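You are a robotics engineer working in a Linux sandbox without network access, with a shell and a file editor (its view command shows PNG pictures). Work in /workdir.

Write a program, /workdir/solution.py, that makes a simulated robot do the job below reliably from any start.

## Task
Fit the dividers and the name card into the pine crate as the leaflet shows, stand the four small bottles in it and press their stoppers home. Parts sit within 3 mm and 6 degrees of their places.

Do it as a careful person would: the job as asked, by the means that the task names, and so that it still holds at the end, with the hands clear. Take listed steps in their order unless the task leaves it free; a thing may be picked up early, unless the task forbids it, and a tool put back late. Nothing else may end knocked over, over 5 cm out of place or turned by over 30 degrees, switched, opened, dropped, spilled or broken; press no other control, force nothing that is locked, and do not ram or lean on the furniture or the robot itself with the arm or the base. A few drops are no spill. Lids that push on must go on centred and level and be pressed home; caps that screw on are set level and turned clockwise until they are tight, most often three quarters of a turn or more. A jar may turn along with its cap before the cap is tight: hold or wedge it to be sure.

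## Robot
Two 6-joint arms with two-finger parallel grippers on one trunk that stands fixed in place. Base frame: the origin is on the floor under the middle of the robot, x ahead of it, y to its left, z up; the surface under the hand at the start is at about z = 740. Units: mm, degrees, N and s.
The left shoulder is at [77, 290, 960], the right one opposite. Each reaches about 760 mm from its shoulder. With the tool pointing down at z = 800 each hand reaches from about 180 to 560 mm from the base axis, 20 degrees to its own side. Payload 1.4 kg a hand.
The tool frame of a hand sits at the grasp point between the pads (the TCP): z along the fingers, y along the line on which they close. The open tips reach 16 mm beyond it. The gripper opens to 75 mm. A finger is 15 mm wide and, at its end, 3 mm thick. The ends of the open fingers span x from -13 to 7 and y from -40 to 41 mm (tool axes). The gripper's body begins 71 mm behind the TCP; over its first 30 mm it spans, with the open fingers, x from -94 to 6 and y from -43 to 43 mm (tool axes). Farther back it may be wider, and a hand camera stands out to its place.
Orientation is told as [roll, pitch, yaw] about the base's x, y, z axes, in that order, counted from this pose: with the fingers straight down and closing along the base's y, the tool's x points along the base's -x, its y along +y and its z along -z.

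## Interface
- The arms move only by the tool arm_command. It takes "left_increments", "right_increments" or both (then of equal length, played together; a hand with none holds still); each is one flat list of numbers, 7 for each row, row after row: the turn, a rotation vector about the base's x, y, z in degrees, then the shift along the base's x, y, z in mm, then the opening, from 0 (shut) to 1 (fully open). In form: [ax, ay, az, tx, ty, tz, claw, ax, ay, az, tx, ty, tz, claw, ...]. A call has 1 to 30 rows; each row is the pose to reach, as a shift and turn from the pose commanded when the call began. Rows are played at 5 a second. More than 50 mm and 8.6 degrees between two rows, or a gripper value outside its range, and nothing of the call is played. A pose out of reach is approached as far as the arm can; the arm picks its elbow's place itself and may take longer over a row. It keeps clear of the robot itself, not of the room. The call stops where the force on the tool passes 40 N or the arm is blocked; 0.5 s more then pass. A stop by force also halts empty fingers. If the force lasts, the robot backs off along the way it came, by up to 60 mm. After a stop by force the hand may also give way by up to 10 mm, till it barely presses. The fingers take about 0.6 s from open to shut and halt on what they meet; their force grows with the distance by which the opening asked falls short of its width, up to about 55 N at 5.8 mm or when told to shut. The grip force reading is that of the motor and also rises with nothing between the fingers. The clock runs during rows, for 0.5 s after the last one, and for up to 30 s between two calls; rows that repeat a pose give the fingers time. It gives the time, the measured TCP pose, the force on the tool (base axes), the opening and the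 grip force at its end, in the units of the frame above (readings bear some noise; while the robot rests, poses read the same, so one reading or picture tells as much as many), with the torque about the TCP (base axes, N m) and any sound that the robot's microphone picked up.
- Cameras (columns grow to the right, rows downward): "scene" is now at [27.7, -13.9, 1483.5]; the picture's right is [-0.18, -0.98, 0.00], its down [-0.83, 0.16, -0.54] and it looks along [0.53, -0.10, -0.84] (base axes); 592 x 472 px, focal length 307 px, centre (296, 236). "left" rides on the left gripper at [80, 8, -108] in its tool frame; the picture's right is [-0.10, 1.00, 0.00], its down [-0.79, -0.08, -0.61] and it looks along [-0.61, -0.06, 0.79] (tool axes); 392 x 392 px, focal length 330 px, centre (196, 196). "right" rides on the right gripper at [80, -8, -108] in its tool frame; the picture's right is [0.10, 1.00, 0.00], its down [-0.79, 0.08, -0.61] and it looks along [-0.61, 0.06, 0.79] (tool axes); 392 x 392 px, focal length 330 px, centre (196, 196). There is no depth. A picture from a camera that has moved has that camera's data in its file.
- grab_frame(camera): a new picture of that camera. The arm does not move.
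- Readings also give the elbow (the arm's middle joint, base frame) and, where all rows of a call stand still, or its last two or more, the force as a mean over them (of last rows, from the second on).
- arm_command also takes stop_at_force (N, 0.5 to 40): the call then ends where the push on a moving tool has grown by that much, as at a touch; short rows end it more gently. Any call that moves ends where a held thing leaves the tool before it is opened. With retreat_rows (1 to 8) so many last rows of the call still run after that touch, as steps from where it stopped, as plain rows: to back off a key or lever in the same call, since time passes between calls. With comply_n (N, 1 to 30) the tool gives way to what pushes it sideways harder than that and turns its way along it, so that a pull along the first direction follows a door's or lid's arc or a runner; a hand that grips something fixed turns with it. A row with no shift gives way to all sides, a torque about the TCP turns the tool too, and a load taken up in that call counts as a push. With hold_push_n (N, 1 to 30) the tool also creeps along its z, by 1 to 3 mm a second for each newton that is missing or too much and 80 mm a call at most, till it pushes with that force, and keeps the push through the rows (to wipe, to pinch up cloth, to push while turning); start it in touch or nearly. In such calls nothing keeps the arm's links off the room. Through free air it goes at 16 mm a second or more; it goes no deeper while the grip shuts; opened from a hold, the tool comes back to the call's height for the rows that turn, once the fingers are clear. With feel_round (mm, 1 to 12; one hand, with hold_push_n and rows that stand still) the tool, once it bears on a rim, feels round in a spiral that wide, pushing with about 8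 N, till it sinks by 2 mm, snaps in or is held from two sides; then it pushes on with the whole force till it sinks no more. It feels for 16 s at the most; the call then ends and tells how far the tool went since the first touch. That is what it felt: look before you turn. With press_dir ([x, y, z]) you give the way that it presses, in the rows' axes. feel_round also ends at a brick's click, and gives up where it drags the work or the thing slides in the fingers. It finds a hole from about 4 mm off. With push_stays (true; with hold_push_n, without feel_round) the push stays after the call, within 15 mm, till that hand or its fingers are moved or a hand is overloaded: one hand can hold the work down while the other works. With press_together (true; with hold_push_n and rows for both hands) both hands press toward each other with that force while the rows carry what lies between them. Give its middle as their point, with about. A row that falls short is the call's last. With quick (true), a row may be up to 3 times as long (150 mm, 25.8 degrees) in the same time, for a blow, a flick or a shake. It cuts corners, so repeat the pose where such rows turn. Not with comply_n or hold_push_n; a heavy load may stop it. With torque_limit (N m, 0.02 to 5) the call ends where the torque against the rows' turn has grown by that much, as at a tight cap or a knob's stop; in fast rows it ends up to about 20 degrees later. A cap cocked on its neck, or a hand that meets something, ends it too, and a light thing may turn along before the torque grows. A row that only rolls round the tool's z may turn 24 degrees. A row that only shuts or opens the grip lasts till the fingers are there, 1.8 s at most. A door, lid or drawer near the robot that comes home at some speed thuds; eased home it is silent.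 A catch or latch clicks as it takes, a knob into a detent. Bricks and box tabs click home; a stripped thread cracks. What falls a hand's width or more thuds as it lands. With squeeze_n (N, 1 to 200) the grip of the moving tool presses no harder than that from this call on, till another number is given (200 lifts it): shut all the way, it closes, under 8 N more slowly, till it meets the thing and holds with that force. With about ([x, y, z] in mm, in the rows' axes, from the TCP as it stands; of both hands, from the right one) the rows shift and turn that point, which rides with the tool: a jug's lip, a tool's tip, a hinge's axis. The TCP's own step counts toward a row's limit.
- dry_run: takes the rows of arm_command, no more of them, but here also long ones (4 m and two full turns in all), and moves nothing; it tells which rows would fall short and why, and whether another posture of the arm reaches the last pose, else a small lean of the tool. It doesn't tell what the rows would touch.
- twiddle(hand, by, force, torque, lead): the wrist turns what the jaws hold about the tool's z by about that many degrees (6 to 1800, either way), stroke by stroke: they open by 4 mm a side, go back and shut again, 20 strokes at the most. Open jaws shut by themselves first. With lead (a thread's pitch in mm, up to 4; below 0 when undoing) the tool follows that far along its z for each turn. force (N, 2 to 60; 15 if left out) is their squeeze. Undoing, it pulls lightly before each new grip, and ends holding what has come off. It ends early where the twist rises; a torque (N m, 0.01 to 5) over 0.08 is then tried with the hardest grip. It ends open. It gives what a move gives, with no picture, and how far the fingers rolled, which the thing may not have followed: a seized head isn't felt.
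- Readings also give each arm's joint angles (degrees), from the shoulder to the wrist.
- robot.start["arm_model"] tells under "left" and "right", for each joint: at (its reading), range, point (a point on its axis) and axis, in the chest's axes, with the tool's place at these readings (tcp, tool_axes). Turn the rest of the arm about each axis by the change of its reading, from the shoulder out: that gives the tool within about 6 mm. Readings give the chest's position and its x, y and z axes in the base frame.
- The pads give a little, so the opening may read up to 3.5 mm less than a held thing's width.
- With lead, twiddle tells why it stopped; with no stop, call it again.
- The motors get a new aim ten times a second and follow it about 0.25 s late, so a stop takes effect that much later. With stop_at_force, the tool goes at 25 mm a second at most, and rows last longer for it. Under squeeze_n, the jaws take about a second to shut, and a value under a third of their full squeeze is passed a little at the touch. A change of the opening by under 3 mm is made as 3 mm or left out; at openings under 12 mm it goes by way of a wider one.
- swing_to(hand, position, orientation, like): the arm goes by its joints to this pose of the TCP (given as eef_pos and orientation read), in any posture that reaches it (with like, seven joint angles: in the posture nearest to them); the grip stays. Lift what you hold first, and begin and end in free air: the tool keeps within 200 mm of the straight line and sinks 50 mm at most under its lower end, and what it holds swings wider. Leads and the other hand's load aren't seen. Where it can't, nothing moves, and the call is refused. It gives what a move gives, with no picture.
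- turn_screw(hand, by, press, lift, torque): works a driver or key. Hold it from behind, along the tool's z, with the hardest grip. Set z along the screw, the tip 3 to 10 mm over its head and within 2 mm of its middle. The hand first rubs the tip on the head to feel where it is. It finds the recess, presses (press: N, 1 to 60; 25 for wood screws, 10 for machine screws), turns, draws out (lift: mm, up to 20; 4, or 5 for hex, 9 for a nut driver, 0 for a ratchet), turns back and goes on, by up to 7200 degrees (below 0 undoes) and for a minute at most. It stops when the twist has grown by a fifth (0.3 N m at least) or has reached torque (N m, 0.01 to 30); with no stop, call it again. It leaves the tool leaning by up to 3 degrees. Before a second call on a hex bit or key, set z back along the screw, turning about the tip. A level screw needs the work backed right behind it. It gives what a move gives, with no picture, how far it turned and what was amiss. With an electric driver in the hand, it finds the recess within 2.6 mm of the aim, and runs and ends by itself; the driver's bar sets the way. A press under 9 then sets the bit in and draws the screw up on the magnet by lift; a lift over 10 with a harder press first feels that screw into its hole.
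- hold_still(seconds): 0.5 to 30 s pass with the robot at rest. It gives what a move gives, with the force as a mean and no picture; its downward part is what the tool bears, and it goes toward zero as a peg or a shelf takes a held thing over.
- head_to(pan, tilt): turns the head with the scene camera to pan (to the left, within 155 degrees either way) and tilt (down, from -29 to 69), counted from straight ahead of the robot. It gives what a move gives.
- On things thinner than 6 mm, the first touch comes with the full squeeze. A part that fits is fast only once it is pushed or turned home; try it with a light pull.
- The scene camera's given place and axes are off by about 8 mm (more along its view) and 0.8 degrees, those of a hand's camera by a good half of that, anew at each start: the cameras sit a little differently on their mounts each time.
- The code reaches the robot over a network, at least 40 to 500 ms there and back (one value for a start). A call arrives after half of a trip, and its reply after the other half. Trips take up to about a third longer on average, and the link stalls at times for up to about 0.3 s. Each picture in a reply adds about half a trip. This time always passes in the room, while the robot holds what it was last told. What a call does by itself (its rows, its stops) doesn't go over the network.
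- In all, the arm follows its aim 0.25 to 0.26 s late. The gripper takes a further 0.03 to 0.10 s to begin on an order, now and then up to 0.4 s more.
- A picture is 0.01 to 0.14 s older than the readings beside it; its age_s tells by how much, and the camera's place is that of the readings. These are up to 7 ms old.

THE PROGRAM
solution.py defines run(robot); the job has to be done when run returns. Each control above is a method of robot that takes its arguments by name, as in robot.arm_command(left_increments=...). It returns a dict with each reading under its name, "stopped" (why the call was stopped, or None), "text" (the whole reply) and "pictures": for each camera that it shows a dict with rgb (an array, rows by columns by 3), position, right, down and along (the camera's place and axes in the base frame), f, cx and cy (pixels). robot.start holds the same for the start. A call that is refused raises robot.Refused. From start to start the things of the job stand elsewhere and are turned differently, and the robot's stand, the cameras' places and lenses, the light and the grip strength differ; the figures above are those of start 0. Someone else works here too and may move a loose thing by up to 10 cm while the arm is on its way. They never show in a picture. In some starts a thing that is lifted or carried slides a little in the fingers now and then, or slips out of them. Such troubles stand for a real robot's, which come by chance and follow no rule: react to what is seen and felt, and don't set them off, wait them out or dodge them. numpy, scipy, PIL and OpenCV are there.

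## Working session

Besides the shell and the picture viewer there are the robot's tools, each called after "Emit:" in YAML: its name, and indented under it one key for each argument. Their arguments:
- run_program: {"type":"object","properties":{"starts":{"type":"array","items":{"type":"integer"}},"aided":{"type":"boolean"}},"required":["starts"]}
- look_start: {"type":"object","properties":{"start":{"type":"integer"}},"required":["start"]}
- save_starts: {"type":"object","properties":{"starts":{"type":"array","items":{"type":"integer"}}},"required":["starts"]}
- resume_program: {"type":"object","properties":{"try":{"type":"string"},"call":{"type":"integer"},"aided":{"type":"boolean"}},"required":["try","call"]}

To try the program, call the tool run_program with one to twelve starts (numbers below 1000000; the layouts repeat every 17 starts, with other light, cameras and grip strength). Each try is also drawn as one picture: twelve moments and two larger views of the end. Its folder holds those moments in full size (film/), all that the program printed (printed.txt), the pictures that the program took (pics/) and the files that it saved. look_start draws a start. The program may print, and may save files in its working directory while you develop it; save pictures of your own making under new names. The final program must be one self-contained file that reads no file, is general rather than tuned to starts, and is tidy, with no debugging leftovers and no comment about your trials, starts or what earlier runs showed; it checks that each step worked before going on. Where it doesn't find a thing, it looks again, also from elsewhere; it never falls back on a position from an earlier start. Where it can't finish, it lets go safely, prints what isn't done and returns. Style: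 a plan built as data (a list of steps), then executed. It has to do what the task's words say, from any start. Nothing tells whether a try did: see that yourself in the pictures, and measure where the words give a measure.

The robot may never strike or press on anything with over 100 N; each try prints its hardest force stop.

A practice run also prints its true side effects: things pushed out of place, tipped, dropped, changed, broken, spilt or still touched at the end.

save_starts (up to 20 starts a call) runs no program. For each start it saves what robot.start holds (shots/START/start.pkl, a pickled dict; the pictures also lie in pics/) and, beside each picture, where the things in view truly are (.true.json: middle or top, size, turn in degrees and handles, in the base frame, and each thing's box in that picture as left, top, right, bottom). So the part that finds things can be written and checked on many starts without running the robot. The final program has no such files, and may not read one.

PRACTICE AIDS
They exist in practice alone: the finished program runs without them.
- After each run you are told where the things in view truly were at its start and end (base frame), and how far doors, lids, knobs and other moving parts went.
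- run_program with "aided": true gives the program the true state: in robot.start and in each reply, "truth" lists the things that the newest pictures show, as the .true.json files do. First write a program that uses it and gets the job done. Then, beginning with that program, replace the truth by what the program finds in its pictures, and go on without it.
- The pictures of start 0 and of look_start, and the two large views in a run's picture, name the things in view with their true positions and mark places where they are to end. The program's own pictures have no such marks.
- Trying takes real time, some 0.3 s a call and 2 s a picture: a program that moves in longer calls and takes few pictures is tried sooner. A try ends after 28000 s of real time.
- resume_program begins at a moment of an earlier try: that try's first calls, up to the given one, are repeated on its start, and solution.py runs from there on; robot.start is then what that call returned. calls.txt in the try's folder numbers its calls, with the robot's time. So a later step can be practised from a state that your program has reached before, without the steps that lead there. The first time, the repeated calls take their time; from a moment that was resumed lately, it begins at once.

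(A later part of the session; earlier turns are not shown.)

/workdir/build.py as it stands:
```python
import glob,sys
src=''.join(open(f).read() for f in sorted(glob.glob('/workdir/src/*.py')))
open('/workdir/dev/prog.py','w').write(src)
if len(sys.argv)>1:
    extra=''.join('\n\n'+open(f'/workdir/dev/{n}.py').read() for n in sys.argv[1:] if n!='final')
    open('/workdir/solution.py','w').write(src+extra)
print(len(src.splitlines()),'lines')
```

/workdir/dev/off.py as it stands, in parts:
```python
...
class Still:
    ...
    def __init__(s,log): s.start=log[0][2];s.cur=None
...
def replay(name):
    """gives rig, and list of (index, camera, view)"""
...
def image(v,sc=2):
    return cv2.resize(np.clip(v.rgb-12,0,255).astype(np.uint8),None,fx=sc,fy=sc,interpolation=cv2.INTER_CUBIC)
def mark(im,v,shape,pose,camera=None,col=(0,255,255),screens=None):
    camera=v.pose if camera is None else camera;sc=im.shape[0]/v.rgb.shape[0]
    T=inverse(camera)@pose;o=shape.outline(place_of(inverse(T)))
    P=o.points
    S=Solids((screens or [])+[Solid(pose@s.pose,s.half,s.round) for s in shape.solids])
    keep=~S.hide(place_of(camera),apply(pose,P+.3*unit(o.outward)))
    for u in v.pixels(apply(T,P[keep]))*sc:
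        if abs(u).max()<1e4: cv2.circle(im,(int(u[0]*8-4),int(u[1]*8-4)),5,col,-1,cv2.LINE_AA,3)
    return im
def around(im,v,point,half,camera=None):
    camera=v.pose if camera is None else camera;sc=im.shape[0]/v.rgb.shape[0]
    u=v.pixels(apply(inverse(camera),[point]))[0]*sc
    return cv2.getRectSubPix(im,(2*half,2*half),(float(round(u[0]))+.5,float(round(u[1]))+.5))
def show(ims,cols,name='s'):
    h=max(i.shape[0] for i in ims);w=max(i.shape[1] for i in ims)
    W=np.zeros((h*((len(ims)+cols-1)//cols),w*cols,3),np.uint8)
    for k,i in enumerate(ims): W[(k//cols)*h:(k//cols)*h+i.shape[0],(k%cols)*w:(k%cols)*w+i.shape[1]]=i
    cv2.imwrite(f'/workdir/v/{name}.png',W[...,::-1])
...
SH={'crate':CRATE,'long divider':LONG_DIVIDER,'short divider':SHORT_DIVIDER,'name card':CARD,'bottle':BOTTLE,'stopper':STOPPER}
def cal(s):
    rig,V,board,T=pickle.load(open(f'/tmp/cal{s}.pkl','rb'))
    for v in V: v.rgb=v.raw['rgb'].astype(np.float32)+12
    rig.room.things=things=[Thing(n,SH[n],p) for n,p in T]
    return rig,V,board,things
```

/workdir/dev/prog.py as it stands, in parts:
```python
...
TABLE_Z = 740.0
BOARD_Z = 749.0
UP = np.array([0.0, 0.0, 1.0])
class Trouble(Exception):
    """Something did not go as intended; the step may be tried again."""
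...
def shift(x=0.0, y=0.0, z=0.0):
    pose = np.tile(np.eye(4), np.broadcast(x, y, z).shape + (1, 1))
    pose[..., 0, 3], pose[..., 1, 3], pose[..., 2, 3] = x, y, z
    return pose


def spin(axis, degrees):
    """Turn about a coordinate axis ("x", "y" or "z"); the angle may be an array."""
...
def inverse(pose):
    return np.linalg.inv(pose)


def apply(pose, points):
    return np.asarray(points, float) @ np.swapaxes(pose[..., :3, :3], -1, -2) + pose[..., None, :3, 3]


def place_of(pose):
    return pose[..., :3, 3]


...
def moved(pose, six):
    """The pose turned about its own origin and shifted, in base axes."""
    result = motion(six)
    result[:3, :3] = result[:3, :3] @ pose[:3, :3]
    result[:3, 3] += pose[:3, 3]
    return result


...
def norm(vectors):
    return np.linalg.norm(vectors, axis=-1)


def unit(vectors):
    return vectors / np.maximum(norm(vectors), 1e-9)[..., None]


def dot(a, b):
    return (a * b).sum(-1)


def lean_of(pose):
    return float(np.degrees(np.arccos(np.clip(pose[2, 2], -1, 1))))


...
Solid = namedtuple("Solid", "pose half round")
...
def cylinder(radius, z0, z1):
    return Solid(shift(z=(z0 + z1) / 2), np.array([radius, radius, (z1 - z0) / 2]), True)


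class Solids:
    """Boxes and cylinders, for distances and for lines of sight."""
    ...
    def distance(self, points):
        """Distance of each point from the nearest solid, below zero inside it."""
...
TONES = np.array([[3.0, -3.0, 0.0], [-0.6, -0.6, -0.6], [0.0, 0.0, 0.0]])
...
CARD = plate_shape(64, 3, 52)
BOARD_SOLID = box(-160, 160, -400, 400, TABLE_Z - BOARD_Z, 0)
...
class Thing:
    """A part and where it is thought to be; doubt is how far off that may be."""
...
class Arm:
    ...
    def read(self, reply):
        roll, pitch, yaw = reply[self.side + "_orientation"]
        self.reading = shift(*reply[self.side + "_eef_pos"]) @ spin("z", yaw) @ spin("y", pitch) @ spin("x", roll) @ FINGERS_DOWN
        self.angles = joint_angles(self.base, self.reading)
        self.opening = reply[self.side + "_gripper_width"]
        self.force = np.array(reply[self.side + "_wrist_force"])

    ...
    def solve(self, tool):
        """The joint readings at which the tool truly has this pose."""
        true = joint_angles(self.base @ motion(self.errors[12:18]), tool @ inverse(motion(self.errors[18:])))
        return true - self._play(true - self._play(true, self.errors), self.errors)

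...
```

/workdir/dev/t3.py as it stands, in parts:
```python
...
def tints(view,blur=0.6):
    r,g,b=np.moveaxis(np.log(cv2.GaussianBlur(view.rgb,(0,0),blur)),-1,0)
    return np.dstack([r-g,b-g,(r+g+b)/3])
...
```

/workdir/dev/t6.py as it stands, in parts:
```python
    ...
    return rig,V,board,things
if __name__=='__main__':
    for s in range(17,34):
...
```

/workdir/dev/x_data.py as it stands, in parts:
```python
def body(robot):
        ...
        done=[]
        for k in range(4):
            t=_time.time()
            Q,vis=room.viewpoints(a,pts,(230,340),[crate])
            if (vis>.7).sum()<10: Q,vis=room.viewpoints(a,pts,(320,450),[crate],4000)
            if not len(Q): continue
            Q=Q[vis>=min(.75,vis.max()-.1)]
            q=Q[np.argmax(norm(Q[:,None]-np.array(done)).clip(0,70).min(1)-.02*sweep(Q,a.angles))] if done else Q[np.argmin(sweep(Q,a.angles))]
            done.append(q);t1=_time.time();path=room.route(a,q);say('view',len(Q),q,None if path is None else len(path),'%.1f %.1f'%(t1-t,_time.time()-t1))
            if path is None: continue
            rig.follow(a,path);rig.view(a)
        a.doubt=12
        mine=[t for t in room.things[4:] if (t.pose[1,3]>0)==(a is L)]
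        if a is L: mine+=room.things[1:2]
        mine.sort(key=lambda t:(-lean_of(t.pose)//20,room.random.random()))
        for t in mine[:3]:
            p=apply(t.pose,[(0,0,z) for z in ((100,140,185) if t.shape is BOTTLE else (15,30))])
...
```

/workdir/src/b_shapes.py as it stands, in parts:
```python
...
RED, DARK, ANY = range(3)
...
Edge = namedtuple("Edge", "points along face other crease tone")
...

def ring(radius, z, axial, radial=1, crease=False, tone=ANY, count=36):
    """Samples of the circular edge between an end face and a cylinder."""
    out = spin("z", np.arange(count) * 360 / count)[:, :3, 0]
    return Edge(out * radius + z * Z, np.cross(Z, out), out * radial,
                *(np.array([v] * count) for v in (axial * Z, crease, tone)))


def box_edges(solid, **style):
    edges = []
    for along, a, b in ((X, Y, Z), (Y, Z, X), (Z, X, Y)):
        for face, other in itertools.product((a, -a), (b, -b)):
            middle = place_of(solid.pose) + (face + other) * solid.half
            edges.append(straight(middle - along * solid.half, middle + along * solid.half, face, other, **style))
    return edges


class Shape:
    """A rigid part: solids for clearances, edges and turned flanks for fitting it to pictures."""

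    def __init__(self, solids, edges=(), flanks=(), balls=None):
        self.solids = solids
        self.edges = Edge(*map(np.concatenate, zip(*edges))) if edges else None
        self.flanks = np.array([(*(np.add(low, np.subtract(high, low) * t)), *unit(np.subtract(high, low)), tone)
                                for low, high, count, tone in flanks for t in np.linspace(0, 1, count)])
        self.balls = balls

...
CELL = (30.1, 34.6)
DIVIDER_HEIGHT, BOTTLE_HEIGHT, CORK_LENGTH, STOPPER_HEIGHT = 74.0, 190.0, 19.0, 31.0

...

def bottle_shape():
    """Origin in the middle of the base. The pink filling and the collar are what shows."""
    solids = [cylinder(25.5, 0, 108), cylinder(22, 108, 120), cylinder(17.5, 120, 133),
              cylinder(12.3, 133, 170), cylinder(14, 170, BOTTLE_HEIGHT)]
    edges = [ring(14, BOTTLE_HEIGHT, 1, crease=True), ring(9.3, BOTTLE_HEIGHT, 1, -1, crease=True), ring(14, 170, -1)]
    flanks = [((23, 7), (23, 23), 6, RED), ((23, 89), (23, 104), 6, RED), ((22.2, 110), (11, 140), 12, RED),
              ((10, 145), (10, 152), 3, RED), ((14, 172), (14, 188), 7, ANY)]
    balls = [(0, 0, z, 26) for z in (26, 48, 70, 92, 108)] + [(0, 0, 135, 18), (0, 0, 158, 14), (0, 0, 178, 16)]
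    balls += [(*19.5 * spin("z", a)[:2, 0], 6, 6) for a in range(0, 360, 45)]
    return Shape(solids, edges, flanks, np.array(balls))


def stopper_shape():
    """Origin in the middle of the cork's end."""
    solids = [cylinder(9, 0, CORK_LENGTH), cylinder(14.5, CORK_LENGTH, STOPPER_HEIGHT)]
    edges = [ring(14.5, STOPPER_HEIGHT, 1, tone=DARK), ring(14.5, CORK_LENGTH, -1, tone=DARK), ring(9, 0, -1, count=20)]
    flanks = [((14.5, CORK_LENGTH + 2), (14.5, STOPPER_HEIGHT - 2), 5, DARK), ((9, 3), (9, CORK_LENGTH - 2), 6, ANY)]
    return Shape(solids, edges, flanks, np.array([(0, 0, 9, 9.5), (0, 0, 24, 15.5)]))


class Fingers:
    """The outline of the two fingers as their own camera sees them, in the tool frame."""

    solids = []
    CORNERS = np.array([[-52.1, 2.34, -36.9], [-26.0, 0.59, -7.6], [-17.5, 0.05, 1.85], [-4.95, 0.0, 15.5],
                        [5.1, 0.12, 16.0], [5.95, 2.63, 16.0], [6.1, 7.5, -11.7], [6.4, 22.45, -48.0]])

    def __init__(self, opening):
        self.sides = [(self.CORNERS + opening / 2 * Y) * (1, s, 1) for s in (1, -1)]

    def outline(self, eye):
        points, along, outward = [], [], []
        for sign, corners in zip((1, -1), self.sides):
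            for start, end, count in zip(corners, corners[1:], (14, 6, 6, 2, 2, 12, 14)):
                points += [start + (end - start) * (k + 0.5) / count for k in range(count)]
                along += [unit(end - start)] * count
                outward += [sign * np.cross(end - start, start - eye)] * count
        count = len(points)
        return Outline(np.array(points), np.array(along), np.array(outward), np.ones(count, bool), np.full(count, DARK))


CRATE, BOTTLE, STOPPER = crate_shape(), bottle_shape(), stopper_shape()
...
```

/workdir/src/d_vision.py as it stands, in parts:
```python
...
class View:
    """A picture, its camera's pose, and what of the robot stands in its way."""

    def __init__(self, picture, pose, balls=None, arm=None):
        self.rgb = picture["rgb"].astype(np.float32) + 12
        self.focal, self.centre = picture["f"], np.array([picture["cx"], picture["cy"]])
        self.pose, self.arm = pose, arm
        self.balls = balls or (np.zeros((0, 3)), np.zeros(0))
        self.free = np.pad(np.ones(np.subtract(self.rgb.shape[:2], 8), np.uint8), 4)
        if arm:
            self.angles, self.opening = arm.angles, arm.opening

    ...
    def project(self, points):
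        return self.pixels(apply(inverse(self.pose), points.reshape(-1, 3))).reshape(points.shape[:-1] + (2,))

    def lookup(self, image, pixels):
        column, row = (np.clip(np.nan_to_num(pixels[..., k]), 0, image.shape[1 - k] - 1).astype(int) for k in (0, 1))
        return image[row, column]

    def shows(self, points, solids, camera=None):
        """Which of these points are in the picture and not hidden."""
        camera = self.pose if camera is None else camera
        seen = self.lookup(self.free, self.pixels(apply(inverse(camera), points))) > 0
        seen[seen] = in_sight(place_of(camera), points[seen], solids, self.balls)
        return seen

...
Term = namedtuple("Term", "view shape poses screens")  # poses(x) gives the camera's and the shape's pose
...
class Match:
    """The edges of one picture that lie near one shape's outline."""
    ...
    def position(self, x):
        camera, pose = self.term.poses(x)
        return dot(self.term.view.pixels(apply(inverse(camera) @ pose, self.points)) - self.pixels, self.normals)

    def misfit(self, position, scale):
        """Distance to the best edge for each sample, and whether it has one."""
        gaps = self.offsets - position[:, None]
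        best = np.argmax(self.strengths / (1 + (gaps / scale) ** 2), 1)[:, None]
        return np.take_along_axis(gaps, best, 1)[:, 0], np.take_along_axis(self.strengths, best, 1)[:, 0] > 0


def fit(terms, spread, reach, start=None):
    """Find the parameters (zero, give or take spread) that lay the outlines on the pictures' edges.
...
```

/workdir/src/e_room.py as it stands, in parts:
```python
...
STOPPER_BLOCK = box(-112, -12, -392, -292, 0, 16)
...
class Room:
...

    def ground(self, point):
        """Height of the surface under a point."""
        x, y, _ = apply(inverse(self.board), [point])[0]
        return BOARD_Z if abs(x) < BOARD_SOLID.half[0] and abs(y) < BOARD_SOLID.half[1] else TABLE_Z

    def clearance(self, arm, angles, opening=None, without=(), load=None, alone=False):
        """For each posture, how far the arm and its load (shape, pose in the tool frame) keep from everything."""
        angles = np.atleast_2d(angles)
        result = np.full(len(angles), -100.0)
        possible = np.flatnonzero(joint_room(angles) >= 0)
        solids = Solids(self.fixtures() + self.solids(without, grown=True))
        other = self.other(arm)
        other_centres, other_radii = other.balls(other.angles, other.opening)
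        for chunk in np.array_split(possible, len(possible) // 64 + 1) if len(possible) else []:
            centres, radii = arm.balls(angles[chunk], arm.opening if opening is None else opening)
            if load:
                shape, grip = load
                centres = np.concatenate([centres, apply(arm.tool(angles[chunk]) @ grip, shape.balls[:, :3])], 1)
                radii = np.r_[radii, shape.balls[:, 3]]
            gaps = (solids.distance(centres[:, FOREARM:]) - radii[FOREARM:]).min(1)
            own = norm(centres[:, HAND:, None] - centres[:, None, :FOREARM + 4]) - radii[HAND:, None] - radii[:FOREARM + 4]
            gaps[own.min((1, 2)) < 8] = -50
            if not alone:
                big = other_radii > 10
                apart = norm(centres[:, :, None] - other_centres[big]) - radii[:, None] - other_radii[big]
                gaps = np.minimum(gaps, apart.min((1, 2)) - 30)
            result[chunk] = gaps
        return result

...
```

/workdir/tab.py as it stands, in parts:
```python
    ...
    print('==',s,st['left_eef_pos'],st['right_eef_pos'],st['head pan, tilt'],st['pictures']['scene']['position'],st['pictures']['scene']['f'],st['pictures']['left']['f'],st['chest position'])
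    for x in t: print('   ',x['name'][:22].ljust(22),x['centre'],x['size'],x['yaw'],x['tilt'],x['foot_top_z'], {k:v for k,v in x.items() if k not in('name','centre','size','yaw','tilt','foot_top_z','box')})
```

View /workdir/v/s.png

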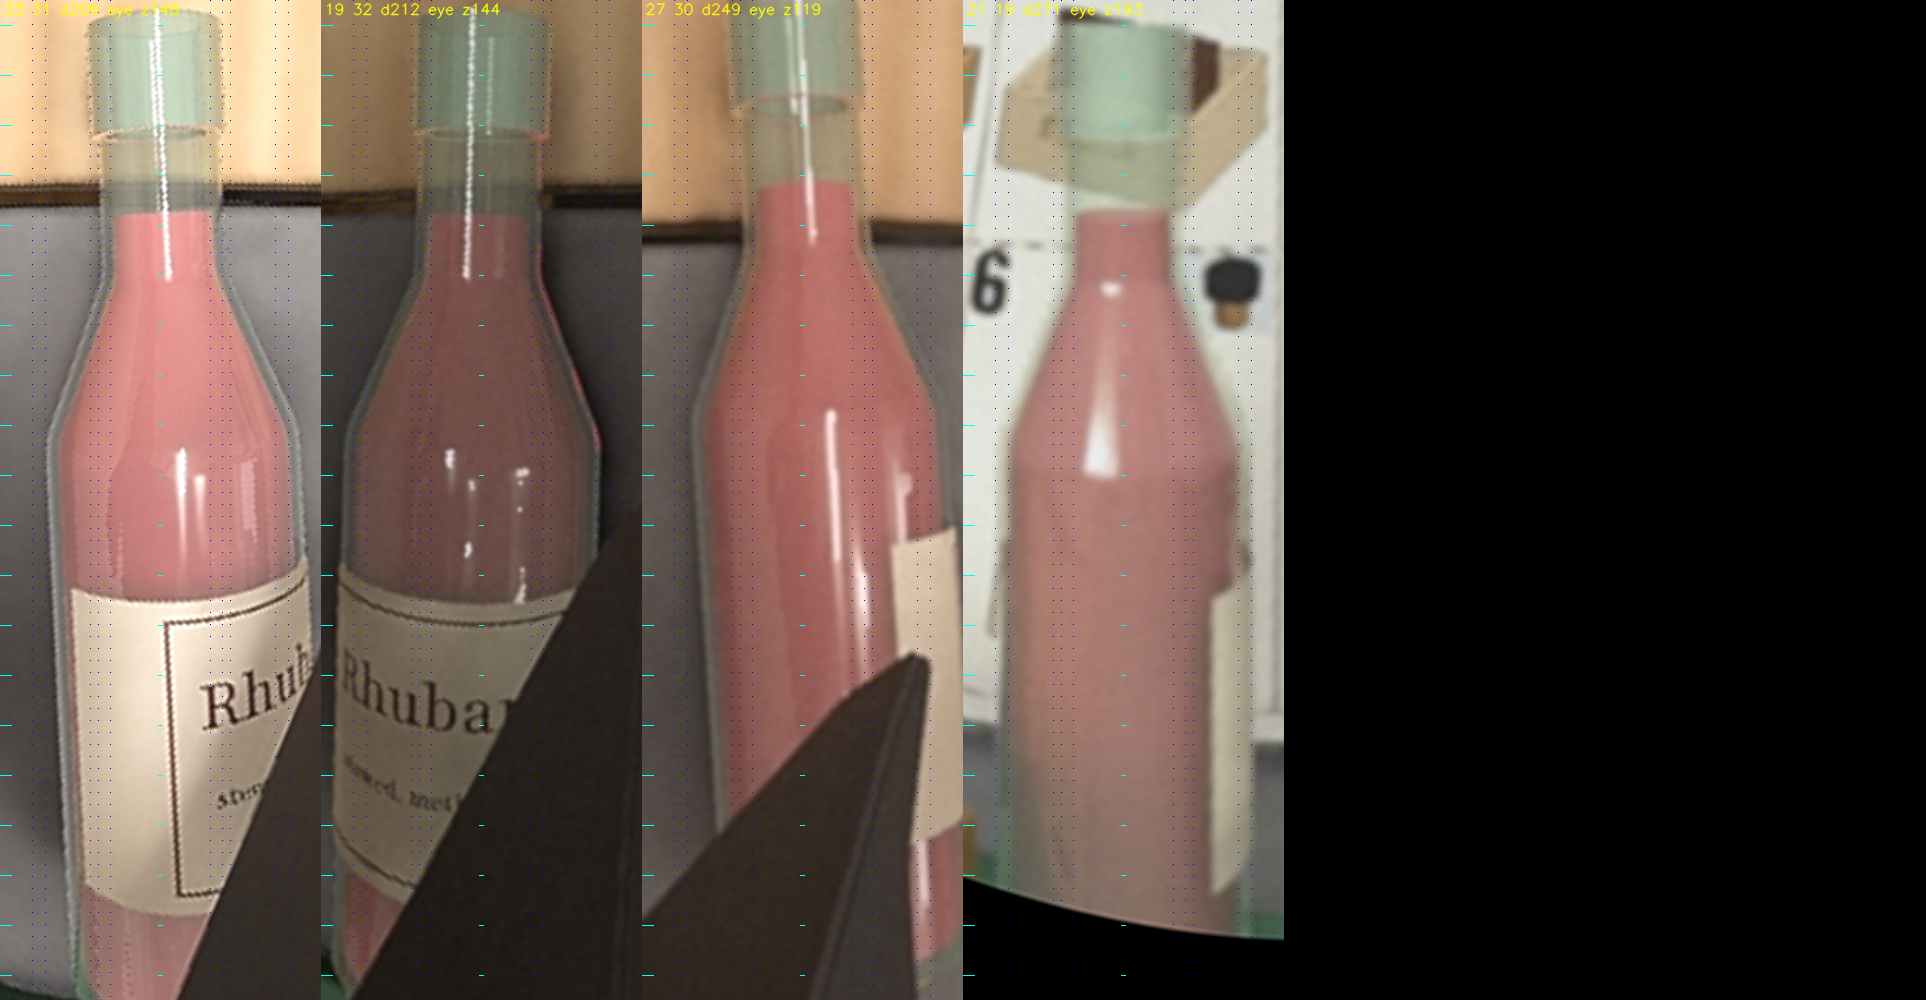

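```bash
cd /workdir; python3 - <<'E'
s=open('src/b_shapes.py').read()
old=s[s.index('def ring('):s.index('def box_edges')]
new='''def ring(radius, z, axial, radial=1, slope=0.0, crease=False, tone=ANY, count=36):
    """Samples of the circular edge between a cylinder and an end face, which may slope."""
    out = spin("z", np.arange(count) * 360 / count)[:, :3, 0]
    return Edge(out * radius + z * Z, np.cross(Z, out), out * radial, unit(axial * Z + slope * out),
                *(np.array([v] * count) for v in (crease, tone)))


'''
s=s.replace(old,new)
s=s.replace('''    def __init__(self, solids, edges=(), flanks=(), balls=None):
        self.solids = solids
''','''    def __init__(self, solids, edges=(), flanks=(), balls=None, glass=False):
        self.solids, self.opaque = solids, [] if glass else solids
''').replace("    solids = []\n    CORNERS","    opaque = []\n    CORNERS")
old=s[s.index('def bottle_shape'):s.index('class Fingers')]
new='''def bottle_shape():
    """Origin in the middle of the base. The pink filling and the collar are what shows."""
    solids = [cylinder(25.5, 0, 108), cylinder(22, 108, 120), cylinder(17.5, 120, 133),
              cylinder(12.3, 133, 168), cylinder(COLLAR_RADIUS, 168, BOTTLE_HEIGHT)]
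    edges = [ring(COLLAR_RADIUS, BOTTLE_HEIGHT, 1, crease=True), ring(9.3, BOTTLE_HEIGHT, 1, -1, crease=True),
             ring(COLLAR_RADIUS, 168, -1), ring(9.5, 152.5, 1, tone=RED, count=20),
             ring(23, 105, 1, slope=2.5, tone=RED), ring(23, 4, -1, tone=RED)]
    flanks = [((23, 7), (23, 100), 24, RED), ((22.2, 107), (10.3, 137), 12, RED),
              ((9.5, 141), (9.5, 151), 4, RED), ((COLLAR_RADIUS, 170), (COLLAR_RADIUS, 188), 7, ANY)]
    balls = [(0, 0, z, 26) for z in (26, 48, 70, 92, 108)] + [(0, 0, 135, 18), (0, 0, 158, 14), (0, 0, 178, 16)]
    balls += [(*19.5 * spin("z", a)[:2, 0], 6, 6) for a in range(0, 360, 45)]
    return Shape(solids, edges, flanks, np.array(balls), glass=True)


def stopper_shape():
    """Origin in the middle of the cork's end."""
    solids = [cylinder(CORK_RADIUS, 0, CORK_LENGTH), cylinder(CAP_RADIUS, CORK_LENGTH, STOPPER_HEIGHT)]
    edges = [ring(CAP_RADIUS, STOPPER_HEIGHT, 1, tone=DARK), ring(CAP_RADIUS, CORK_LENGTH, -1, tone=DARK),
             ring(CORK_RADIUS, 0, -1, tone=RED, count=20)]
    flanks = [((CAP_RADIUS, CORK_LENGTH + 2), (CAP_RADIUS, STOPPER_HEIGHT - 2), 5, DARK),
              ((CORK_RADIUS, 3), (CORK_RADIUS, CORK_LENGTH - 2), 6, RED)]
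    return Shape(solids, edges, flanks, np.array([(0, 0, 9, 9.5), (0, 0, 24, 15.5)]))


'''
s=s.replace(old,new)
s=s.replace("DIVIDER_HEIGHT, BOTTLE_HEIGHT, CORK_LENGTH, STOPPER_HEIGHT = 74.0, 190.0, 19.0, 31.0","DIVIDER_HEIGHT, BOTTLE_HEIGHT, COLLAR_RADIUS = 74.0, 190.0, 13.4\nCORK_RADIUS, CORK_LENGTH, CAP_RADIUS, STOPPER_HEIGHT = 9.0, 19.0, 14.5, 31.0")
open('src/b_shapes.py','w').write(s)
s=open('src/d_vision.py').read()
s=s.replace("for s in shape.solids])","for s in shape.opaque])")
open('src/d_vision.py','w').write(s)
E
sed -i 's/for s in shape.solids\])/for s in shape.opaque])/' dev/off.py; python3 build.py; cd dev; cat > t9.py <<'E'
from off import *
shape=SH[sys.argv[1]];G={};D=[]
for s in range(17,34):
    rig,V,board,things=cal(s);room=rig.room
    for v in V:
        if v.cam=='scene': continue
        for t in things:
            if t.shape is not shape: continue
            mid=apply(t.pose,[(0,0,130 if shape is BOTTLE else 16)])[0];d=norm(mid-place_of(v.pose))
            P=apply(t.pose,[(0,0,z) for z in ((100,140,190) if shape is BOTTLE else (5,31))])
            if d>380 or lean_of(t.pose)>5 or not v.shows(P,Solids(room.solids([t]))).all(): continue
            term=Term(v,shape,lambda x:(v.pose,moved(t.pose,x)),room.solids([t]))
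            good=getattr(v,'sup',0)>.9
            f=fit([term],[.1,.1,.1,1,1,.7] if good else [.3,.3,.3,3,3,2],4)
            D.append((*f.x[3:],f.support[0],good,dot(f.x[3:],unit(mid-place_of(v.pose)))))
            m=Match(term,f.x,2.0);gap,found=m.misfit(0*m.position(f.x),1.5)
            mm=norm(apply(t.pose,m.points)-place_of(v.pose))/v.focal
            eye=place_of(inverse(t.pose)@v.pose)
            for p,g,k,ok,n in zip(m.points,gap,mm,found,m.normals):
                r=round(float(norm(p[:2])),1);z=round(float(p[2]),1);c=dot(unit(p[:2]),unit(eye[:2]))
                isring=(abs(shape.edges.points[:,2]-p[2])<.01).any()
                key=(z,r,'near' if c>.6 else 'far' if c<-.6 else 'side') if isring else (int(z//12*12),round(r),'flank')
                G.setdefault(key,[]).append(g*k if ok else np.nan)
for k in sorted(G):
    a=np.array(G[k]);b=a[~np.isnan(a)]
    if len(b)>20: print(k,len(a),'found %.2f'%(len(b)/len(a)),np.percentile(b,[25,50,75]))
D=np.array(D);print(len(D),np.median(D[D[:,4]>0],0),D[D[:,4]>0].std(0),np.median(D[D[:,4]==0],0))
E
python3 t9.py bottle; python3 t9.py stopper
```

```text
833 lines
(0, 23, 'flank') 156 found 0.92 [-0.41  0.21  1.79]
(4.0, 23.0, 'near') 332 found 0.95 [-0.19  0.07  0.67]
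(4.0, 23.0, 'side') 166 found 0.98 [-0.34  0.14  1.14]
(12, 23, 'flank') 255 found 0.81 [-0.3   0.44  1.87]
(24, 23, 'flank') 282 found 0.72 [-0.66  0.19  1.41]
(36, 23, 'flank') 293 found 0.82 [-0.75  0.07  1.  ]
(48, 23, 'flank') 308 found 0.81 [-0.57  0.09  0.72]
(60, 23, 'flank') 319 found 0.81 [-0.6   0.11  0.89]
(72, 23, 'flank') 320 found 0.94 [-0.19  0.2   0.99]
(84, 23, 'flank') 218 found 0.95 [-0.15  0.17  0.83]
(96, 22, 'flank') 101 found 0.90 [-0.09  0.35  0.81]
(96, 23, 'flank') 219 found 0.98 [-0.21  0.14  0.69]
(105.0, 23.0, 'far') 54 found 0.61 [-0.33  0.21  1.41]
(105.0, 23.0, 'side') 227 found 0.95 [-0.23  0.06  0.54]
(108, 18, 'flank') 106 found 0.93 [-0.14  0.44  0.91]
(108, 19, 'flank') 106 found 0.94 [-0.08  0.43  0.95]
(108, 20, 'flank') 104 found 0.90 [-0.02  0.47  1.03]
(108, 21, 'flank') 103 found 0.92 [-0.01  0.49  1.  ]
(120, 12, 'flank') 109 found 0.87 [0.06 0.31 0.7 ]
(120, 14, 'flank') 109 found 0.91 [0.04 0.33 0.71]
(120, 15, 'flank') 109 found 0.93 [-0.02  0.25  0.76]
(120, 16, 'flank') 106 found 0.90 [-0.15  0.28  0.69]
(120, 17, 'flank') 106 found 0.90 [-0.17  0.22  0.77]
(132, 10, 'flank') 231 found 0.87 [0.09 0.43 0.94]
(132, 11, 'flank') 109 found 0.87 [0.06 0.33 0.75]
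(144, 10, 'flank') 365 found 0.90 [0.01 0.31 0.73]
(152.5, 9.5, 'far') 358 found 0.82 [-0.65 -0.33  0.07]
(152.5, 9.5, 'side') 256 found 0.80 [-0.52 -0.24  0.12]
(168, 13, 'flank') 442 found 0.99 [-0.55 -0.13  0.06]
(168.0, 13.4, 'near') 612 found 0.90 [-0.15  0.01  0.09]
(168.0, 13.4, 'side') 326 found 0.94 [-0.35 -0.06  0.12]
(180, 13, 'flank') 301 found 0.97 [-0.49 -0.12  0.08]
(190.0, 9.3, 'far') 581 found 0.98 [-0.87  0.16  0.71]
(190.0, 9.3, 'near') 589 found 0.92 [-0.48 -0.21  0.07]
(190.0, 9.3, 'side') 696 found 0.96 [-0.31  0.19  0.67]
(190.0, 13.4, 'far') 536 found 0.98 [-0.14  0.08  0.27]
(190.0, 13.4, 'near') 585 found 0.93 [-0.16 -0.04  0.12]
(190.0, 13.4, 'side') 669 found 0.93 [-0.08  0.08  0.3 ]
62 [ 0.12 -0.21  0.1   0.7   1.    0.05] [0.4  0.3  0.2  0.06 0.   0.33] [-0.16 -0.37  0.72  0.67  0.   -0.61]
(0, 9, 'flank') 224 found 0.88 [-0.48 -0.13  0.2 ]
(0.0, 9.0, 'near') 420 found 0.97 [-1.67 -1.2  -0.36]
(0.0, 9.0, 'side') 201 found 0.92 [-1.47 -0.95 -0.2 ]
(12, 14, 'flank') 358 found 0.97 [-0.31 -0.15 -0.02]
(19.0, 14.5, 'near') 947 found 0.94 [-0.21 -0.07  0.04]
(19.0, 14.5, 'side') 448 found 0.96 [-0.53 -0.27 -0.11]
(24, 14, 'flank') 539 found 0.96 [-0.13 -0.    0.1 ]
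(31.0, 14.5, 'far') 936 found 0.93 [-0.24 -0.1  -0.01]
(31.0, 14.5, 'side') 721 found 0.95 [-0.33 -0.13 -0.01]
97 [-0.2  -0.18 -0.22  0.84  1.   -0.01] [0.3  0.35 0.21 0.09 0.   0.11] [-0.48 -1.06 -1.1   0.85  0.    1.33]
```

```bash
cd /workdir; python3 - <<'E'
s=open('src/b_shapes.py').read()
s=s.replace("ring(9.5, 152.5, 1,","ring(9.7, 152.1, 1,").replace("((22.2, 107), (10.3, 137), 12, RED)","((22.5, 107), (10.6, 137), 12, RED)").replace("((9.5, 141), (9.5, 151), 4, RED)","((9.8, 141), (9.8, 150), 4, RED)")
s=s.replace("((23, 7), (23, 100), 24, RED)","((23.1, 7), (23.1, 100), 24, RED)").replace("190.0, 13.4","190.0, 13.35").replace("9.0, 19.0, 14.5, 31.0","8.9, 19.0, 14.4, 31.0").replace("ring(CORK_RADIUS, 0, -1","ring(CORK_RADIUS - 1, 0, -1")
open('src/b_shapes.py','w').write(s)
E
python3 build.py; cd dev; cat > t10.py <<'E'
from t3 import *
C={};GG=[]
for s in range(17,34):
    rig,V,board,things=cal(s);room=rig.room
    for cam in ('left','right'):
        W=[v for v in V if v.cam==cam][1:];gs=[]
        for v in W:
            v.t=tints(v);P=apply(board,[(x,y,0.5) for x in range(-140,141,20) for y in range(-280,381,20)])
            ok=v.shows(P,Solids(room.solids(grown=True)))&(apply(inverse(v.pose),P)[:,2]>50)
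            gs.append(np.median(v.lookup(v.t,v.project(P[ok])),0) if ok.sum()>10 else np.full(3,np.nan))
        gs=np.array(gs);g=np.nanmedian(gs[:4],0);GG.append(np.r_[g,np.nanstd(gs,0)])
        for v in W:
            def add(k,P,wo=()):
                P=np.array(P,float);ok=v.shows(P,Solids(room.solids(wo)))&(apply(inverse(v.pose),P)[:,2]>50);C.setdefault(k,[]).extend(v.lookup(v.t,v.project(P[ok]))-g)
            add('board',apply(board,[(x,y,0) for x in (-140,140) for y in (-200,-100,100,370)]))
            add('table',apply(board,[(x,y,-9) for x in (-185,180) for y in (400,200,-100,-300)]+[(100,-520,-9),(200,-520,-9)]))
            add('crate',apply(board,[(0,0,9),(57,30,40),(0,70,70),(-60,-345,17),(-66,50,30),(30,75,30),(30,-75,30)]))
            for th in things:
                if th.shape is BOTTLE: add('pink',apply(th.pose,[(0,0,z) for z in (115,125,135)]),[th]);add('pinkbody',apply(th.pose,[(0,0,z) for z in (10,95)]),[th]);add('collar',apply(th.pose,[(0,0,180)]),[th])
                if th.shape is STOPPER and lean_of(th.pose)<5:
                    add('cap',apply(th.pose,[(0,0,27)]),[th]);e=place_of(v.pose)-place_of(th.pose)
                    if norm(e[:2])>1.3*e[2]: add('cork',[place_of(th.pose)+9*unit(e*(1,1,0))+6*UP],[th])
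print(np.percentile(GG,[0,50,100],axis=0))
for k,a in C.items():
    a=np.array(a);print(k.ljust(8),len(a),*np.percentile(np.c_[a,a[:,0]+a[:,1]],[5,20,50,80,95],axis=0).T)
E
python3 t10.py
```

```text
833 lines
[[-0.33 -0.28  4.39  0.    0.    0.01]
 [-0.27 -0.22  4.64  0.01  0.01  0.07]
 [-0.2  -0.16  4.96  0.03  0.01  0.2 ]]
board    385 [-0.05 -0.04 -0.02  0.01  0.15] [-0.04 -0.02 -0.01  0.01  0.02] [-0.2  -0.07  0.03  0.1   0.17] [-0.07 -0.05 -0.03  0.02  0.14]
table    378 [0.28 0.29 0.3  0.31 0.32] [0.15 0.18 0.19 0.19 0.2 ] [-0.06  0.08  0.19  0.27  0.36] [0.45 0.47 0.49 0.5  0.5 ]
crate    603 [0.44 0.47 0.51 0.54 0.57] [-0.28 -0.22 -0.18 -0.15 -0.11] [-0.57 -0.11  0.2   0.35  0.44] [0.21 0.3  0.32 0.35 0.4 ]
pink     587 [0.37 0.61 0.66 0.69 0.71] [0.09 0.14 0.16 0.18 0.2 ] [-0.21  0.01  0.17  0.33  0.49] [0.53 0.76 0.82 0.86 0.88]
pinkbody 463 [0.33 0.42 0.59 0.66 0.71] [0.02 0.07 0.12 0.17 0.2 ] [-0.38 -0.18  0.06  0.29  0.57] [0.39 0.49 0.72 0.82 0.87]
collar   144 [0.15 0.16 0.18 0.22 0.33] [0.01 0.03 0.06 0.1  0.14] [-0.04  0.09  0.25  0.48  0.67] [0.19 0.21 0.26 0.3  0.43]
cap      223 [0.3  0.32 0.33 0.35 0.38] [0.07 0.15 0.17 0.19 0.2 ] [-0.82 -0.63 -0.43 -0.26  0.  ] [0.42 0.48 0.51 0.53 0.55]
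cork     74 [0.25 0.32 0.41 0.49 0.57] [-0.34 -0.28 -0.22 -0.12  0.06] [-1.34 -1.2  -0.99 -0.15  0.38] [-0.01  0.09  0.22  0.36  0.44]
```

```bash
cd /workdir; python3 - <<'E'
s=open('src/d_vision.py').read()
s=s.replace('''    def __init__(self, picture, pose, balls=None, arm=None):
        self.rgb = picture["rgb"].astype(np.float32) + 12
''','''    def __init__(self, picture, pose, balls=None, arm=None):
        self.picture, self.rgb = picture, picture["rgb"].astype(np.float32) + 12
        red, green, blue = np.moveaxis(np.log(cv2.GaussianBlur(self.rgb, (0, 0), 0.6)), -1, 0)
        self.tints = np.dstack([red - green, blue - green, (red + green + blue) / 3])
''')
s=s.replace('''    def lookup(self''','''    def cover(self, solids):
        """The pixels that these solids cover."""
        covered = np.zeros(self.free.shape, np.uint8)
        for pose, half, is_round in solids:
            ring_points = spin("z", np.arange(0, 360, 30))[:, :2, 0] if is_round else itertools.product((1, -1), repeat=2)
            corners = apply(inverse(self.pose) @ pose, np.array([(*p, z) for p in ring_points for z in (1, -1)]) * half)
            if corners[:, 2].min() > 20:
                cv2.fillConvexPoly(covered, cv2.convexHull(self.pixels(corners).astype(np.int32)), 1)
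        return covered > 0

    def lookup(self''')
s=s.replace('''        seen = self.lookup(self.free, self.pixels(apply(inverse(camera), points))) > 0
''','''        seen = self.lookup(self.free, self.pixels(apply(inverse(camera), points))) > 0
''')
s+='''

def slide(term, spread, reach):
    """Parameters that shift the whole outline, by up to reach pixels, to where it parts two tones best."""
    view, x = term.view, np.zeros(len(spread))
    match = Match(term, x, 30)
    if len(match.points) < 10:
        return x
    steps = np.arange(-reach, reach + 1, 2.5)
    shifts = np.stack(np.meshgrid(steps, steps), -1).reshape(-1, 1, 2)
    logs = np.log(cv2.GaussianBlur(view.rgb, (0, 0), 2))
    inner, outer = (match.pixels + shifts + step * match.normals for step in (-4, 4))
    contrast = dot(view.lookup(logs, inner) - view.lookup(logs, outer), TONES[match.tones]).clip(-0.3, 0.6)
    best = shifts[np.argmax((contrast * view.lookup(view.free, inner) * view.lookup(view.free, outer)).mean(1)), 0]
    slope = np.array([match.position(step) - match.position(x) for step in 0.01 * np.diag(spread)]).T / 0.01
    return np.linalg.solve(slope.T @ slope + 30 * np.eye(len(x)), slope.T @ match.normals @ best) * spread


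def refine(view, shape, pose, spread, reach, screens):
    """The pose of one shape that fits one picture best, with the fit."""
    result = fit([Term(view, shape, lambda x: (view.pose, moved(pose, x)), screens)], spread, reach)
    return moved(pose, result.x), result
'''
open('src/d_vision.py','w').write(s)
E
cat > src/e2_finding.py <<'E'


# ---------------------------------------------------------------------- finding things

Find = namedtuple("Find", "pose score")
WORK_AREA = (-215, 215, -720, 480)  # in the board's frame
FILLING = np.array([(0.85 * r * np.cos(a), 0.85 * r * np.sin(a), z, weight)
                    for z, r, weight in ((10, 23, 0.5), (50, 23, 0.2), (86, 23, 1), (96, 23, 1), (105, 23, 1),
                                         (116, 19, 1), (128, 14, 1), (140, 9.8, 1), (149, 9.8, 1))
                    for a in np.radians(np.arange(0, 360, 45))])


def ramp(value, low, high):
    return np.clip((value - low) / (high - low), 0, 1)


def find_board(view):
    """The board's pose, roughly: the green rectangle on the table."""
    x, y = np.meshgrid(np.arange(100, 900, 4.0), np.arange(-800, 800, 4.0))
    pixels = view.project(np.dstack([x, y, np.full(x.shape, BOARD_Z)]))
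    redness, seen = view.lookup(view.tints[..., 0], pixels), view.lookup(view.free, pixels) > 0
    green = seen & (redness < np.percentile(redness[seen], [6, 50]) @ (0.6, 0.4))
    green = cv2.morphologyEx(green.astype(np.uint8), cv2.MORPH_OPEN, np.ones((3, 3)))
    _, patch, stats, _ = cv2.connectedComponentsWithStats(green)
    green = (green > 0) & (stats[patch, 4] > 0.15 * stats[1:, 4].max(initial=0))
    if green.sum() < 4000:
        raise Trouble("the work board is not in view")
    (x, y), (width, height), angle = cv2.minAreaRect(np.c_[x[green], y[green]].astype(np.float32))
    return shift(x, y, BOARD_Z) @ spin("z", (angle + 90 * (width > height) + 90) % 180 - 90)


def board_tint(views, room):
    """The tint of the board in these pictures; other colours are told from it."""
    points = apply(room.board, [(x, y, 1) for x in range(-140, 141, 20) for y in range(-280, 381, 20)])
    solids = Solids(room.solids(grown=True))
    return np.median(np.concatenate([v.lookup(v.tints, v.project(points[v.shows(points, solids)])) for v in views]), 0)


def places(room, pitch, near=None, within=0.0):
    """A grid of points on the table and the board."""
    x, y = np.meshgrid(np.arange(*WORK_AREA[:2], pitch), np.arange(*WORK_AREA[2:], pitch))
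    points = apply(room.board, np.c_[x.ravel(), y.ravel(), np.zeros(x.size)])
    if near is not None:
        points = points[norm(points[:, :2] - near[:2]) < within]
    points[:, 2] = room.ground(points)
    return points


def peaks(points, scores, apart, count):
    """Indices of the best scores, no two of them closer than apart."""
    scores, found = scores.copy(), []
    while len(found) < count and scores.max(initial=0) > 0:
        found.append(np.argmax(scores))
        scores[norm(points - points[found[-1]]) < apart] = 0
    return found


def lying(shape, heading):
    """Pose of a bottle or stopper that lies on its side, with its middle over the origin."""
    radius, length = (25.5, BOTTLE_HEIGHT) if shape is BOTTLE else (CAP_RADIUS, STOPPER_HEIGHT)
    return shift(z=radius) @ spin("z", heading) @ spin("y", 90) @ shift(z=-length / 2)


def find_bottles(view, tint, room, known, near=None, within=0.0):
    """Bottles in the picture other than the known things, by the pink of their filling."""
    pink = 2 * ramp((view.tints - tint) @ (1, 1, 0), 0.54, 0.72) - 1
    solids = [s for thing in known for s in thing.solids()]
    pink[view.cover([s for thing in known if thing.shape in (BOTTLE, CARD) for s in thing.solids(grown=2)])] = 0
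    pink[view.free == 0] = 0
    poses = [shift(*places(room, 4.0, near, within).T)]
    poses += [shift(*places(room, 8.0, near, within + 40).T) @ lying(BOTTLE, heading) for heading in range(0, 360, 12)]
    poses = np.concatenate(poses)
    poses = poses[view.lookup(pink, view.project(apply(poses, [(0, 0, 95), (0, 0, 125)]))).sum(1) > 0.6]
    spines = apply(poses, [(0, 0, 30), (0, 0, 110)])
    free = Solids(solids).distance(spines).min(1, initial=1e3) > 15
    poses, spines = poses[free], spines[free]
    pixels = view.project(apply(poses, FILLING[:, :3]))
    finds = []
    while len(poses) and len(finds) < 4:
        scores = view.lookup(pink, pixels) @ FILLING[:, 3] / FILLING[:, 3].sum()
        tried = []
        for k in peaks(spines.reshape(-1, 6), scores - 0.2, 25, 8):
            spread = [0.3, 0.3, 0.3 + 6 * (lean_of(poses[k]) > 45), 8, 8, 2]
            pose, result = refine(view, BOTTLE, poses[k], spread, 7, solids)
            filled = view.lookup(pink, view.project(apply(pose, FILLING[:, :3]))) @ FILLING[:, 3] / FILLING[:, 3].sum()
            tried.append(Find(pose, (filled + result.support[0]) / 2 * min(1, result.count[0] / 40)))
        best = max(tried, key=lambda find: find.score, default=None)
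        if best is None or best.score < 0.45:
            break
        finds.append(best)
        bottle = Thing("bottle", BOTTLE, best.pose)
        solids = solids + bottle.solids()
        pink[view.cover(bottle.solids(grown=1)) & (pink > 0)] = 0
        apart = Solids(bottle.solids()).distance(spines).min(1) > 15
        poses, spines, pixels = poses[apart], spines[apart], pixels[apart]
    return finds


def find_stoppers(view, tint, room, known, near=None, within=0.0):
    """Stoppers in the picture other than the known things, by their dark round caps."""
    solids, eye = [s for thing in known for s in thing.solids()], place_of(view.pose)
    points = places(room, 3.0, near, within) + 20 * UP
    points = points[view.lookup(view.free, view.project(points)) > 0]
    tints = view.tints - tint
    capness = ramp(norm(tints[..., :2] - (0.33, 0.17)), 0.2, 0.1) * ramp(tints[..., 2], 0.15, -0.15)
    points = points[view.lookup(capness, view.project(points)) > 0.3]
    ray = unit(points - eye)
    across = unit(np.cross(ray, UP))
    circle = sum(f(np.radians(np.arange(0, 360, 22.5)))[:, None] * axis[:, None]
                 for f, axis in ((np.cos, across), (np.sin, np.cross(ray, across))))
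    inner, outer = (view.project(points[:, None] + radius * circle) for radius in (7, 20))
    change = view.lookup(tints, outer) - np.median(view.lookup(tints, inner), 1, keepdims=True)
    contrast = ramp(change[..., 2] + norm(change[..., :2]), 0.05, 0.35)
    scores = view.lookup(capness, inner).mean(1) * contrast.mean(1)
    block = Solid(room.board @ STOPPER_BLOCK.pose, STOPPER_BLOCK.half, False)
    finds = []
    for k in peaks(points, scores - 0.4, 22, 10):
        tried = []
        rests = [np.eye(4), shift(z=STOPPER_HEIGHT) @ spin("x", 180)]
        for rest in rests + [lying(STOPPER, heading) for heading in range(0, 360, 45) if view.arm]:
            cap = apply(rest, [(0, 0, 25)])[0]
            pose = shift(*(points[k] + ray[k] * (cap[2] - 20) / ray[k, 2] - cap)) @ rest
            spread = [0.3, 0.3, 0.3 + 20 * (45 < lean_of(rest) < 135), 6, 6, 2]
            pose, result = refine(view, STOPPER, pose, spread, 6, solids)
            tried.append(Find(pose, result.support[0] * min(1, result.count[0] / 25)))
        best = max(tried, key=lambda find: find.score)
        middle = apply(best.pose, [(0, 0, 16)])
        if best.score > 0.6 and Solids(solids + [block]).distance(middle) > 7:
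            finds.append(Find(best.pose, (best.score + scores[k]) / 2))
            solids = solids + Thing("stopper", STOPPER, best.pose).solids()
    return sorted(finds, key=lambda find: -find.score)
E
python3 - <<'E'
s=open('/workdir/src/e_room.py').read()
old=s[s.index('    def ground('):s.index('    def clearance')]
s=s.replace(old,'''    def ground(self, points):
        """Height of the surface under each point."""
        on_board = (abs(apply(inverse(self.board), points)[:, :2]) < BOARD_SOLID.half[:2]).all(1)
        return np.where(on_board, BOARD_Z, TABLE_Z)

''')
open('/workdir/src/e_room.py','w').write(s)
E
mv src/e_room.py src/e1_room.py; python3 build.py; cd dev
python3 - <<'E'
s=open('off.py').read()
s=s.replace("    for v in V: v.rgb=v.raw['rgb'].astype(np.float32)+12\n","    for v in V: w=View(v.raw,v.pose);v.rgb,v.tints,v.picture=w.rgb,w.tints,v.raw\n")
open('off.py','w').write(s)
E
cat > t11.py <<'E'
from off import *
def mid(shape,p): return apply(p,[(0,0,110 if shape is BOTTLE else 22)])[0]
def report(shape,F,things):
    T=[t for t in things if t.shape is shape];out='';used=set()
    for f in F:
        d=[norm(mid(shape,f.pose)-mid(shape,t.pose)) for t in T];k=int(np.argmin(d))
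        a=np.degrees(np.arccos(np.clip(f.pose[:3,2]@T[k].pose[:3,2],-1,1)))
        if d[k]<25: used.add(k);out+=' %.2f/%.0f'%(f.score,d[k])+('@%.0f'%a if a>8 else '')
        else: out+=' FALSE%.2f(%.0f,%.0f)'%(f.score,*mid(shape,f.pose)[:2])
    return out,[t for k,t in enumerate(T) if k not in used]
if __name__=='__main__':
  for s in map(int,sys.argv[1:]):
    rig,V,board,things=cal(s);room=rig.room
    v=[v for v in V if v.cam=='scene'][0];room.things=things[:4];tint=board_tint([v],room);t0=time.time()
    B=find_bottles(v,tint,room,room.things);t1=time.time()
    S=find_stoppers(v,tint,room,room.things+[Thing('',BOTTLE,f.pose) for f in B]);t2=time.time()
    a,ma=report(BOTTLE,B,things);b,mb=report(STOPPER,S,things)
    print(s,'B',a,'MISS'*len(ma),'| S',b,'MISS'*len(mb),'%.1f %.1f'%(t1-t0,t2-t1))
E
python3 t11.py $(seq 17 33); python3 - <<'E'
from off import *
for s in (21,23):
    print([ (t['centre'],t['tilt'],t['yaw'],t['foot_top_z']) for t in replay(s)[2] if 'stopper' in t['name'] and t['tilt']>5])
E
```

```text
998 lines
17 B  0.67/1 0.67/3 0.62/15 0.49/14  | S  0.95/1 0.92/2 0.91/2 0.89/3  1.1 0.3
18 B  0.81/4 0.74/5 0.72/1 0.68/12  | S  0.97/1 0.94/1 0.93/1 MISS 1.0 0.3
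19 B  FALSE0.72(569,-106) FALSE0.72(658,-213) MISSMISSMISSMISS | S  0.96/1 0.94/1 0.93/1 0.90/1  0.8 0.3
20 B  0.76/0 0.71/1 FALSE0.70(580,4) 0.46/3 MISS | S  1.00/1 1.00/1 1.00/0 0.93/2  0.9 0.4
21 B  0.79/1 FALSE0.77(684,72) FALSE0.64(576,-162) 0.54/13 MISSMISS | S  1.00/1 0.92/1 MISSMISS 1.0 0.4
22 B  FALSE0.76(567,-394) FALSE0.71(611,106) 0.74/1 0.52/14 MISSMISS | S  1.00/1 0.97/0 0.95/1 0.92/2  1.1 0.4
23 B  0.81/5 0.80/10 0.79/1 0.61/20  | S  1.00/6 1.00/6 1.00/6 0.81/7 FALSE0.52(705,551) FALSE0.52(298,-292)  1.0 0.3
24 B  0.77/2 FALSE0.68(599,-204) 0.65/2 0.53/12 MISS | S  1.00/2 1.00/1 0.93/1 MISS 1.1 0.3
25 B  FALSE0.77(748,-58) 0.74/1 0.68/1 0.66/13 MISS | S  1.00/1 1.00/1 0.96/0 0.94/1 FALSE0.72(368,-176) FALSE0.57(759,498)  1.1 0.4
26 B  0.83/1 0.69/1 0.53/11 0.46/2  | S  1.00/1 0.95/1 0.92/2 MISS 0.9 0.3
27 B  0.72/1 0.73/1 0.58/6 MISS | S  0.96/0 0.94/1 0.94/0 0.91/0  0.8 0.3
28 B  0.81/1 FALSE0.61(532,45) 0.51/14 MISSMISS | S  1.00/1 0.95/1 0.95/1 0.94/2  0.8 0.3
29 B  0.81/1 0.78/1 0.78/1 0.70/1  | S  1.00/1 1.00/1 0.94/2 0.94/1 FALSE0.57(701,544)  1.0 0.4
30 B  0.81/10 FALSE0.80(708,-115) 0.67/10 0.67/19 MISS | S  1.00/12 1.00/11 0.98/12 0.95/11 FALSE0.61(651,-216)  1.1 0.3
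31 B  0.78/1 0.75/3 0.72/1 FALSE0.70(754,-135) MISS | S  0.96/1 0.96/1 0.93/1 0.92/1 FALSE0.69(761,325) FALSE0.68(418,-410) FALSE0.66(384,-410)  1.0 0.3
32 B  FALSE0.86(745,145) FALSE0.79(707,-271) FALSE0.68(441,-261) FALSE0.67(537,23) MISSMISSMISSMISS | S  0.96/1 0.96/1 0.95/1 0.86/1  1.1 0.3
33 B  0.67/3 0.66/1 0.55/11 0.49/6  | S  0.97/1 0.96/2 0.90/2 0.61/14@180  0.6 0.3
[([310.0, 7.0, 753.0], 77, 144.0, [734.0, 773.0])]
[([522.0, -278.0, 755.0], 180, -136.0, [740.0, 771.0])]
```

```bash
cd /workdir/dev; cat > t12.py <<'E'
from t11 import *
ims=[]
for s in (17,21,23,28,33,27):
    rig,V,board,things=cal(s);room=rig.room
    v=[v for v in V if v.cam=='scene'][0];room.things=things[:4];tint=board_tint([v],room)
    pink=ramp((v.tints-tint)@(1,1,0),.54,.72)
    P=cv2.resize((np.dstack([pink]*3)*255).astype(np.uint8),None,fx=4,fy=4,interpolation=cv2.INTER_NEAREST)
    im=image(v,4)
    for t in things:
        if t.shape is BOTTLE: mark(P,v,BOTTLE,t.pose,col=(255,0,0))
    bs=sorted([t for t in things if t.shape is BOTTLE],key=lambda t:t.pose[0,3])
    for t in (bs[0],bs[-1]):
        m=mid(BOTTLE,t.pose);ims.append(np.vstack([around(im,v,m,150)[:,70:230],around(P,v,m,150)[:,70:230]]))
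show(ims,12)
E
python3 t12.py
```

```text
(no output)
```

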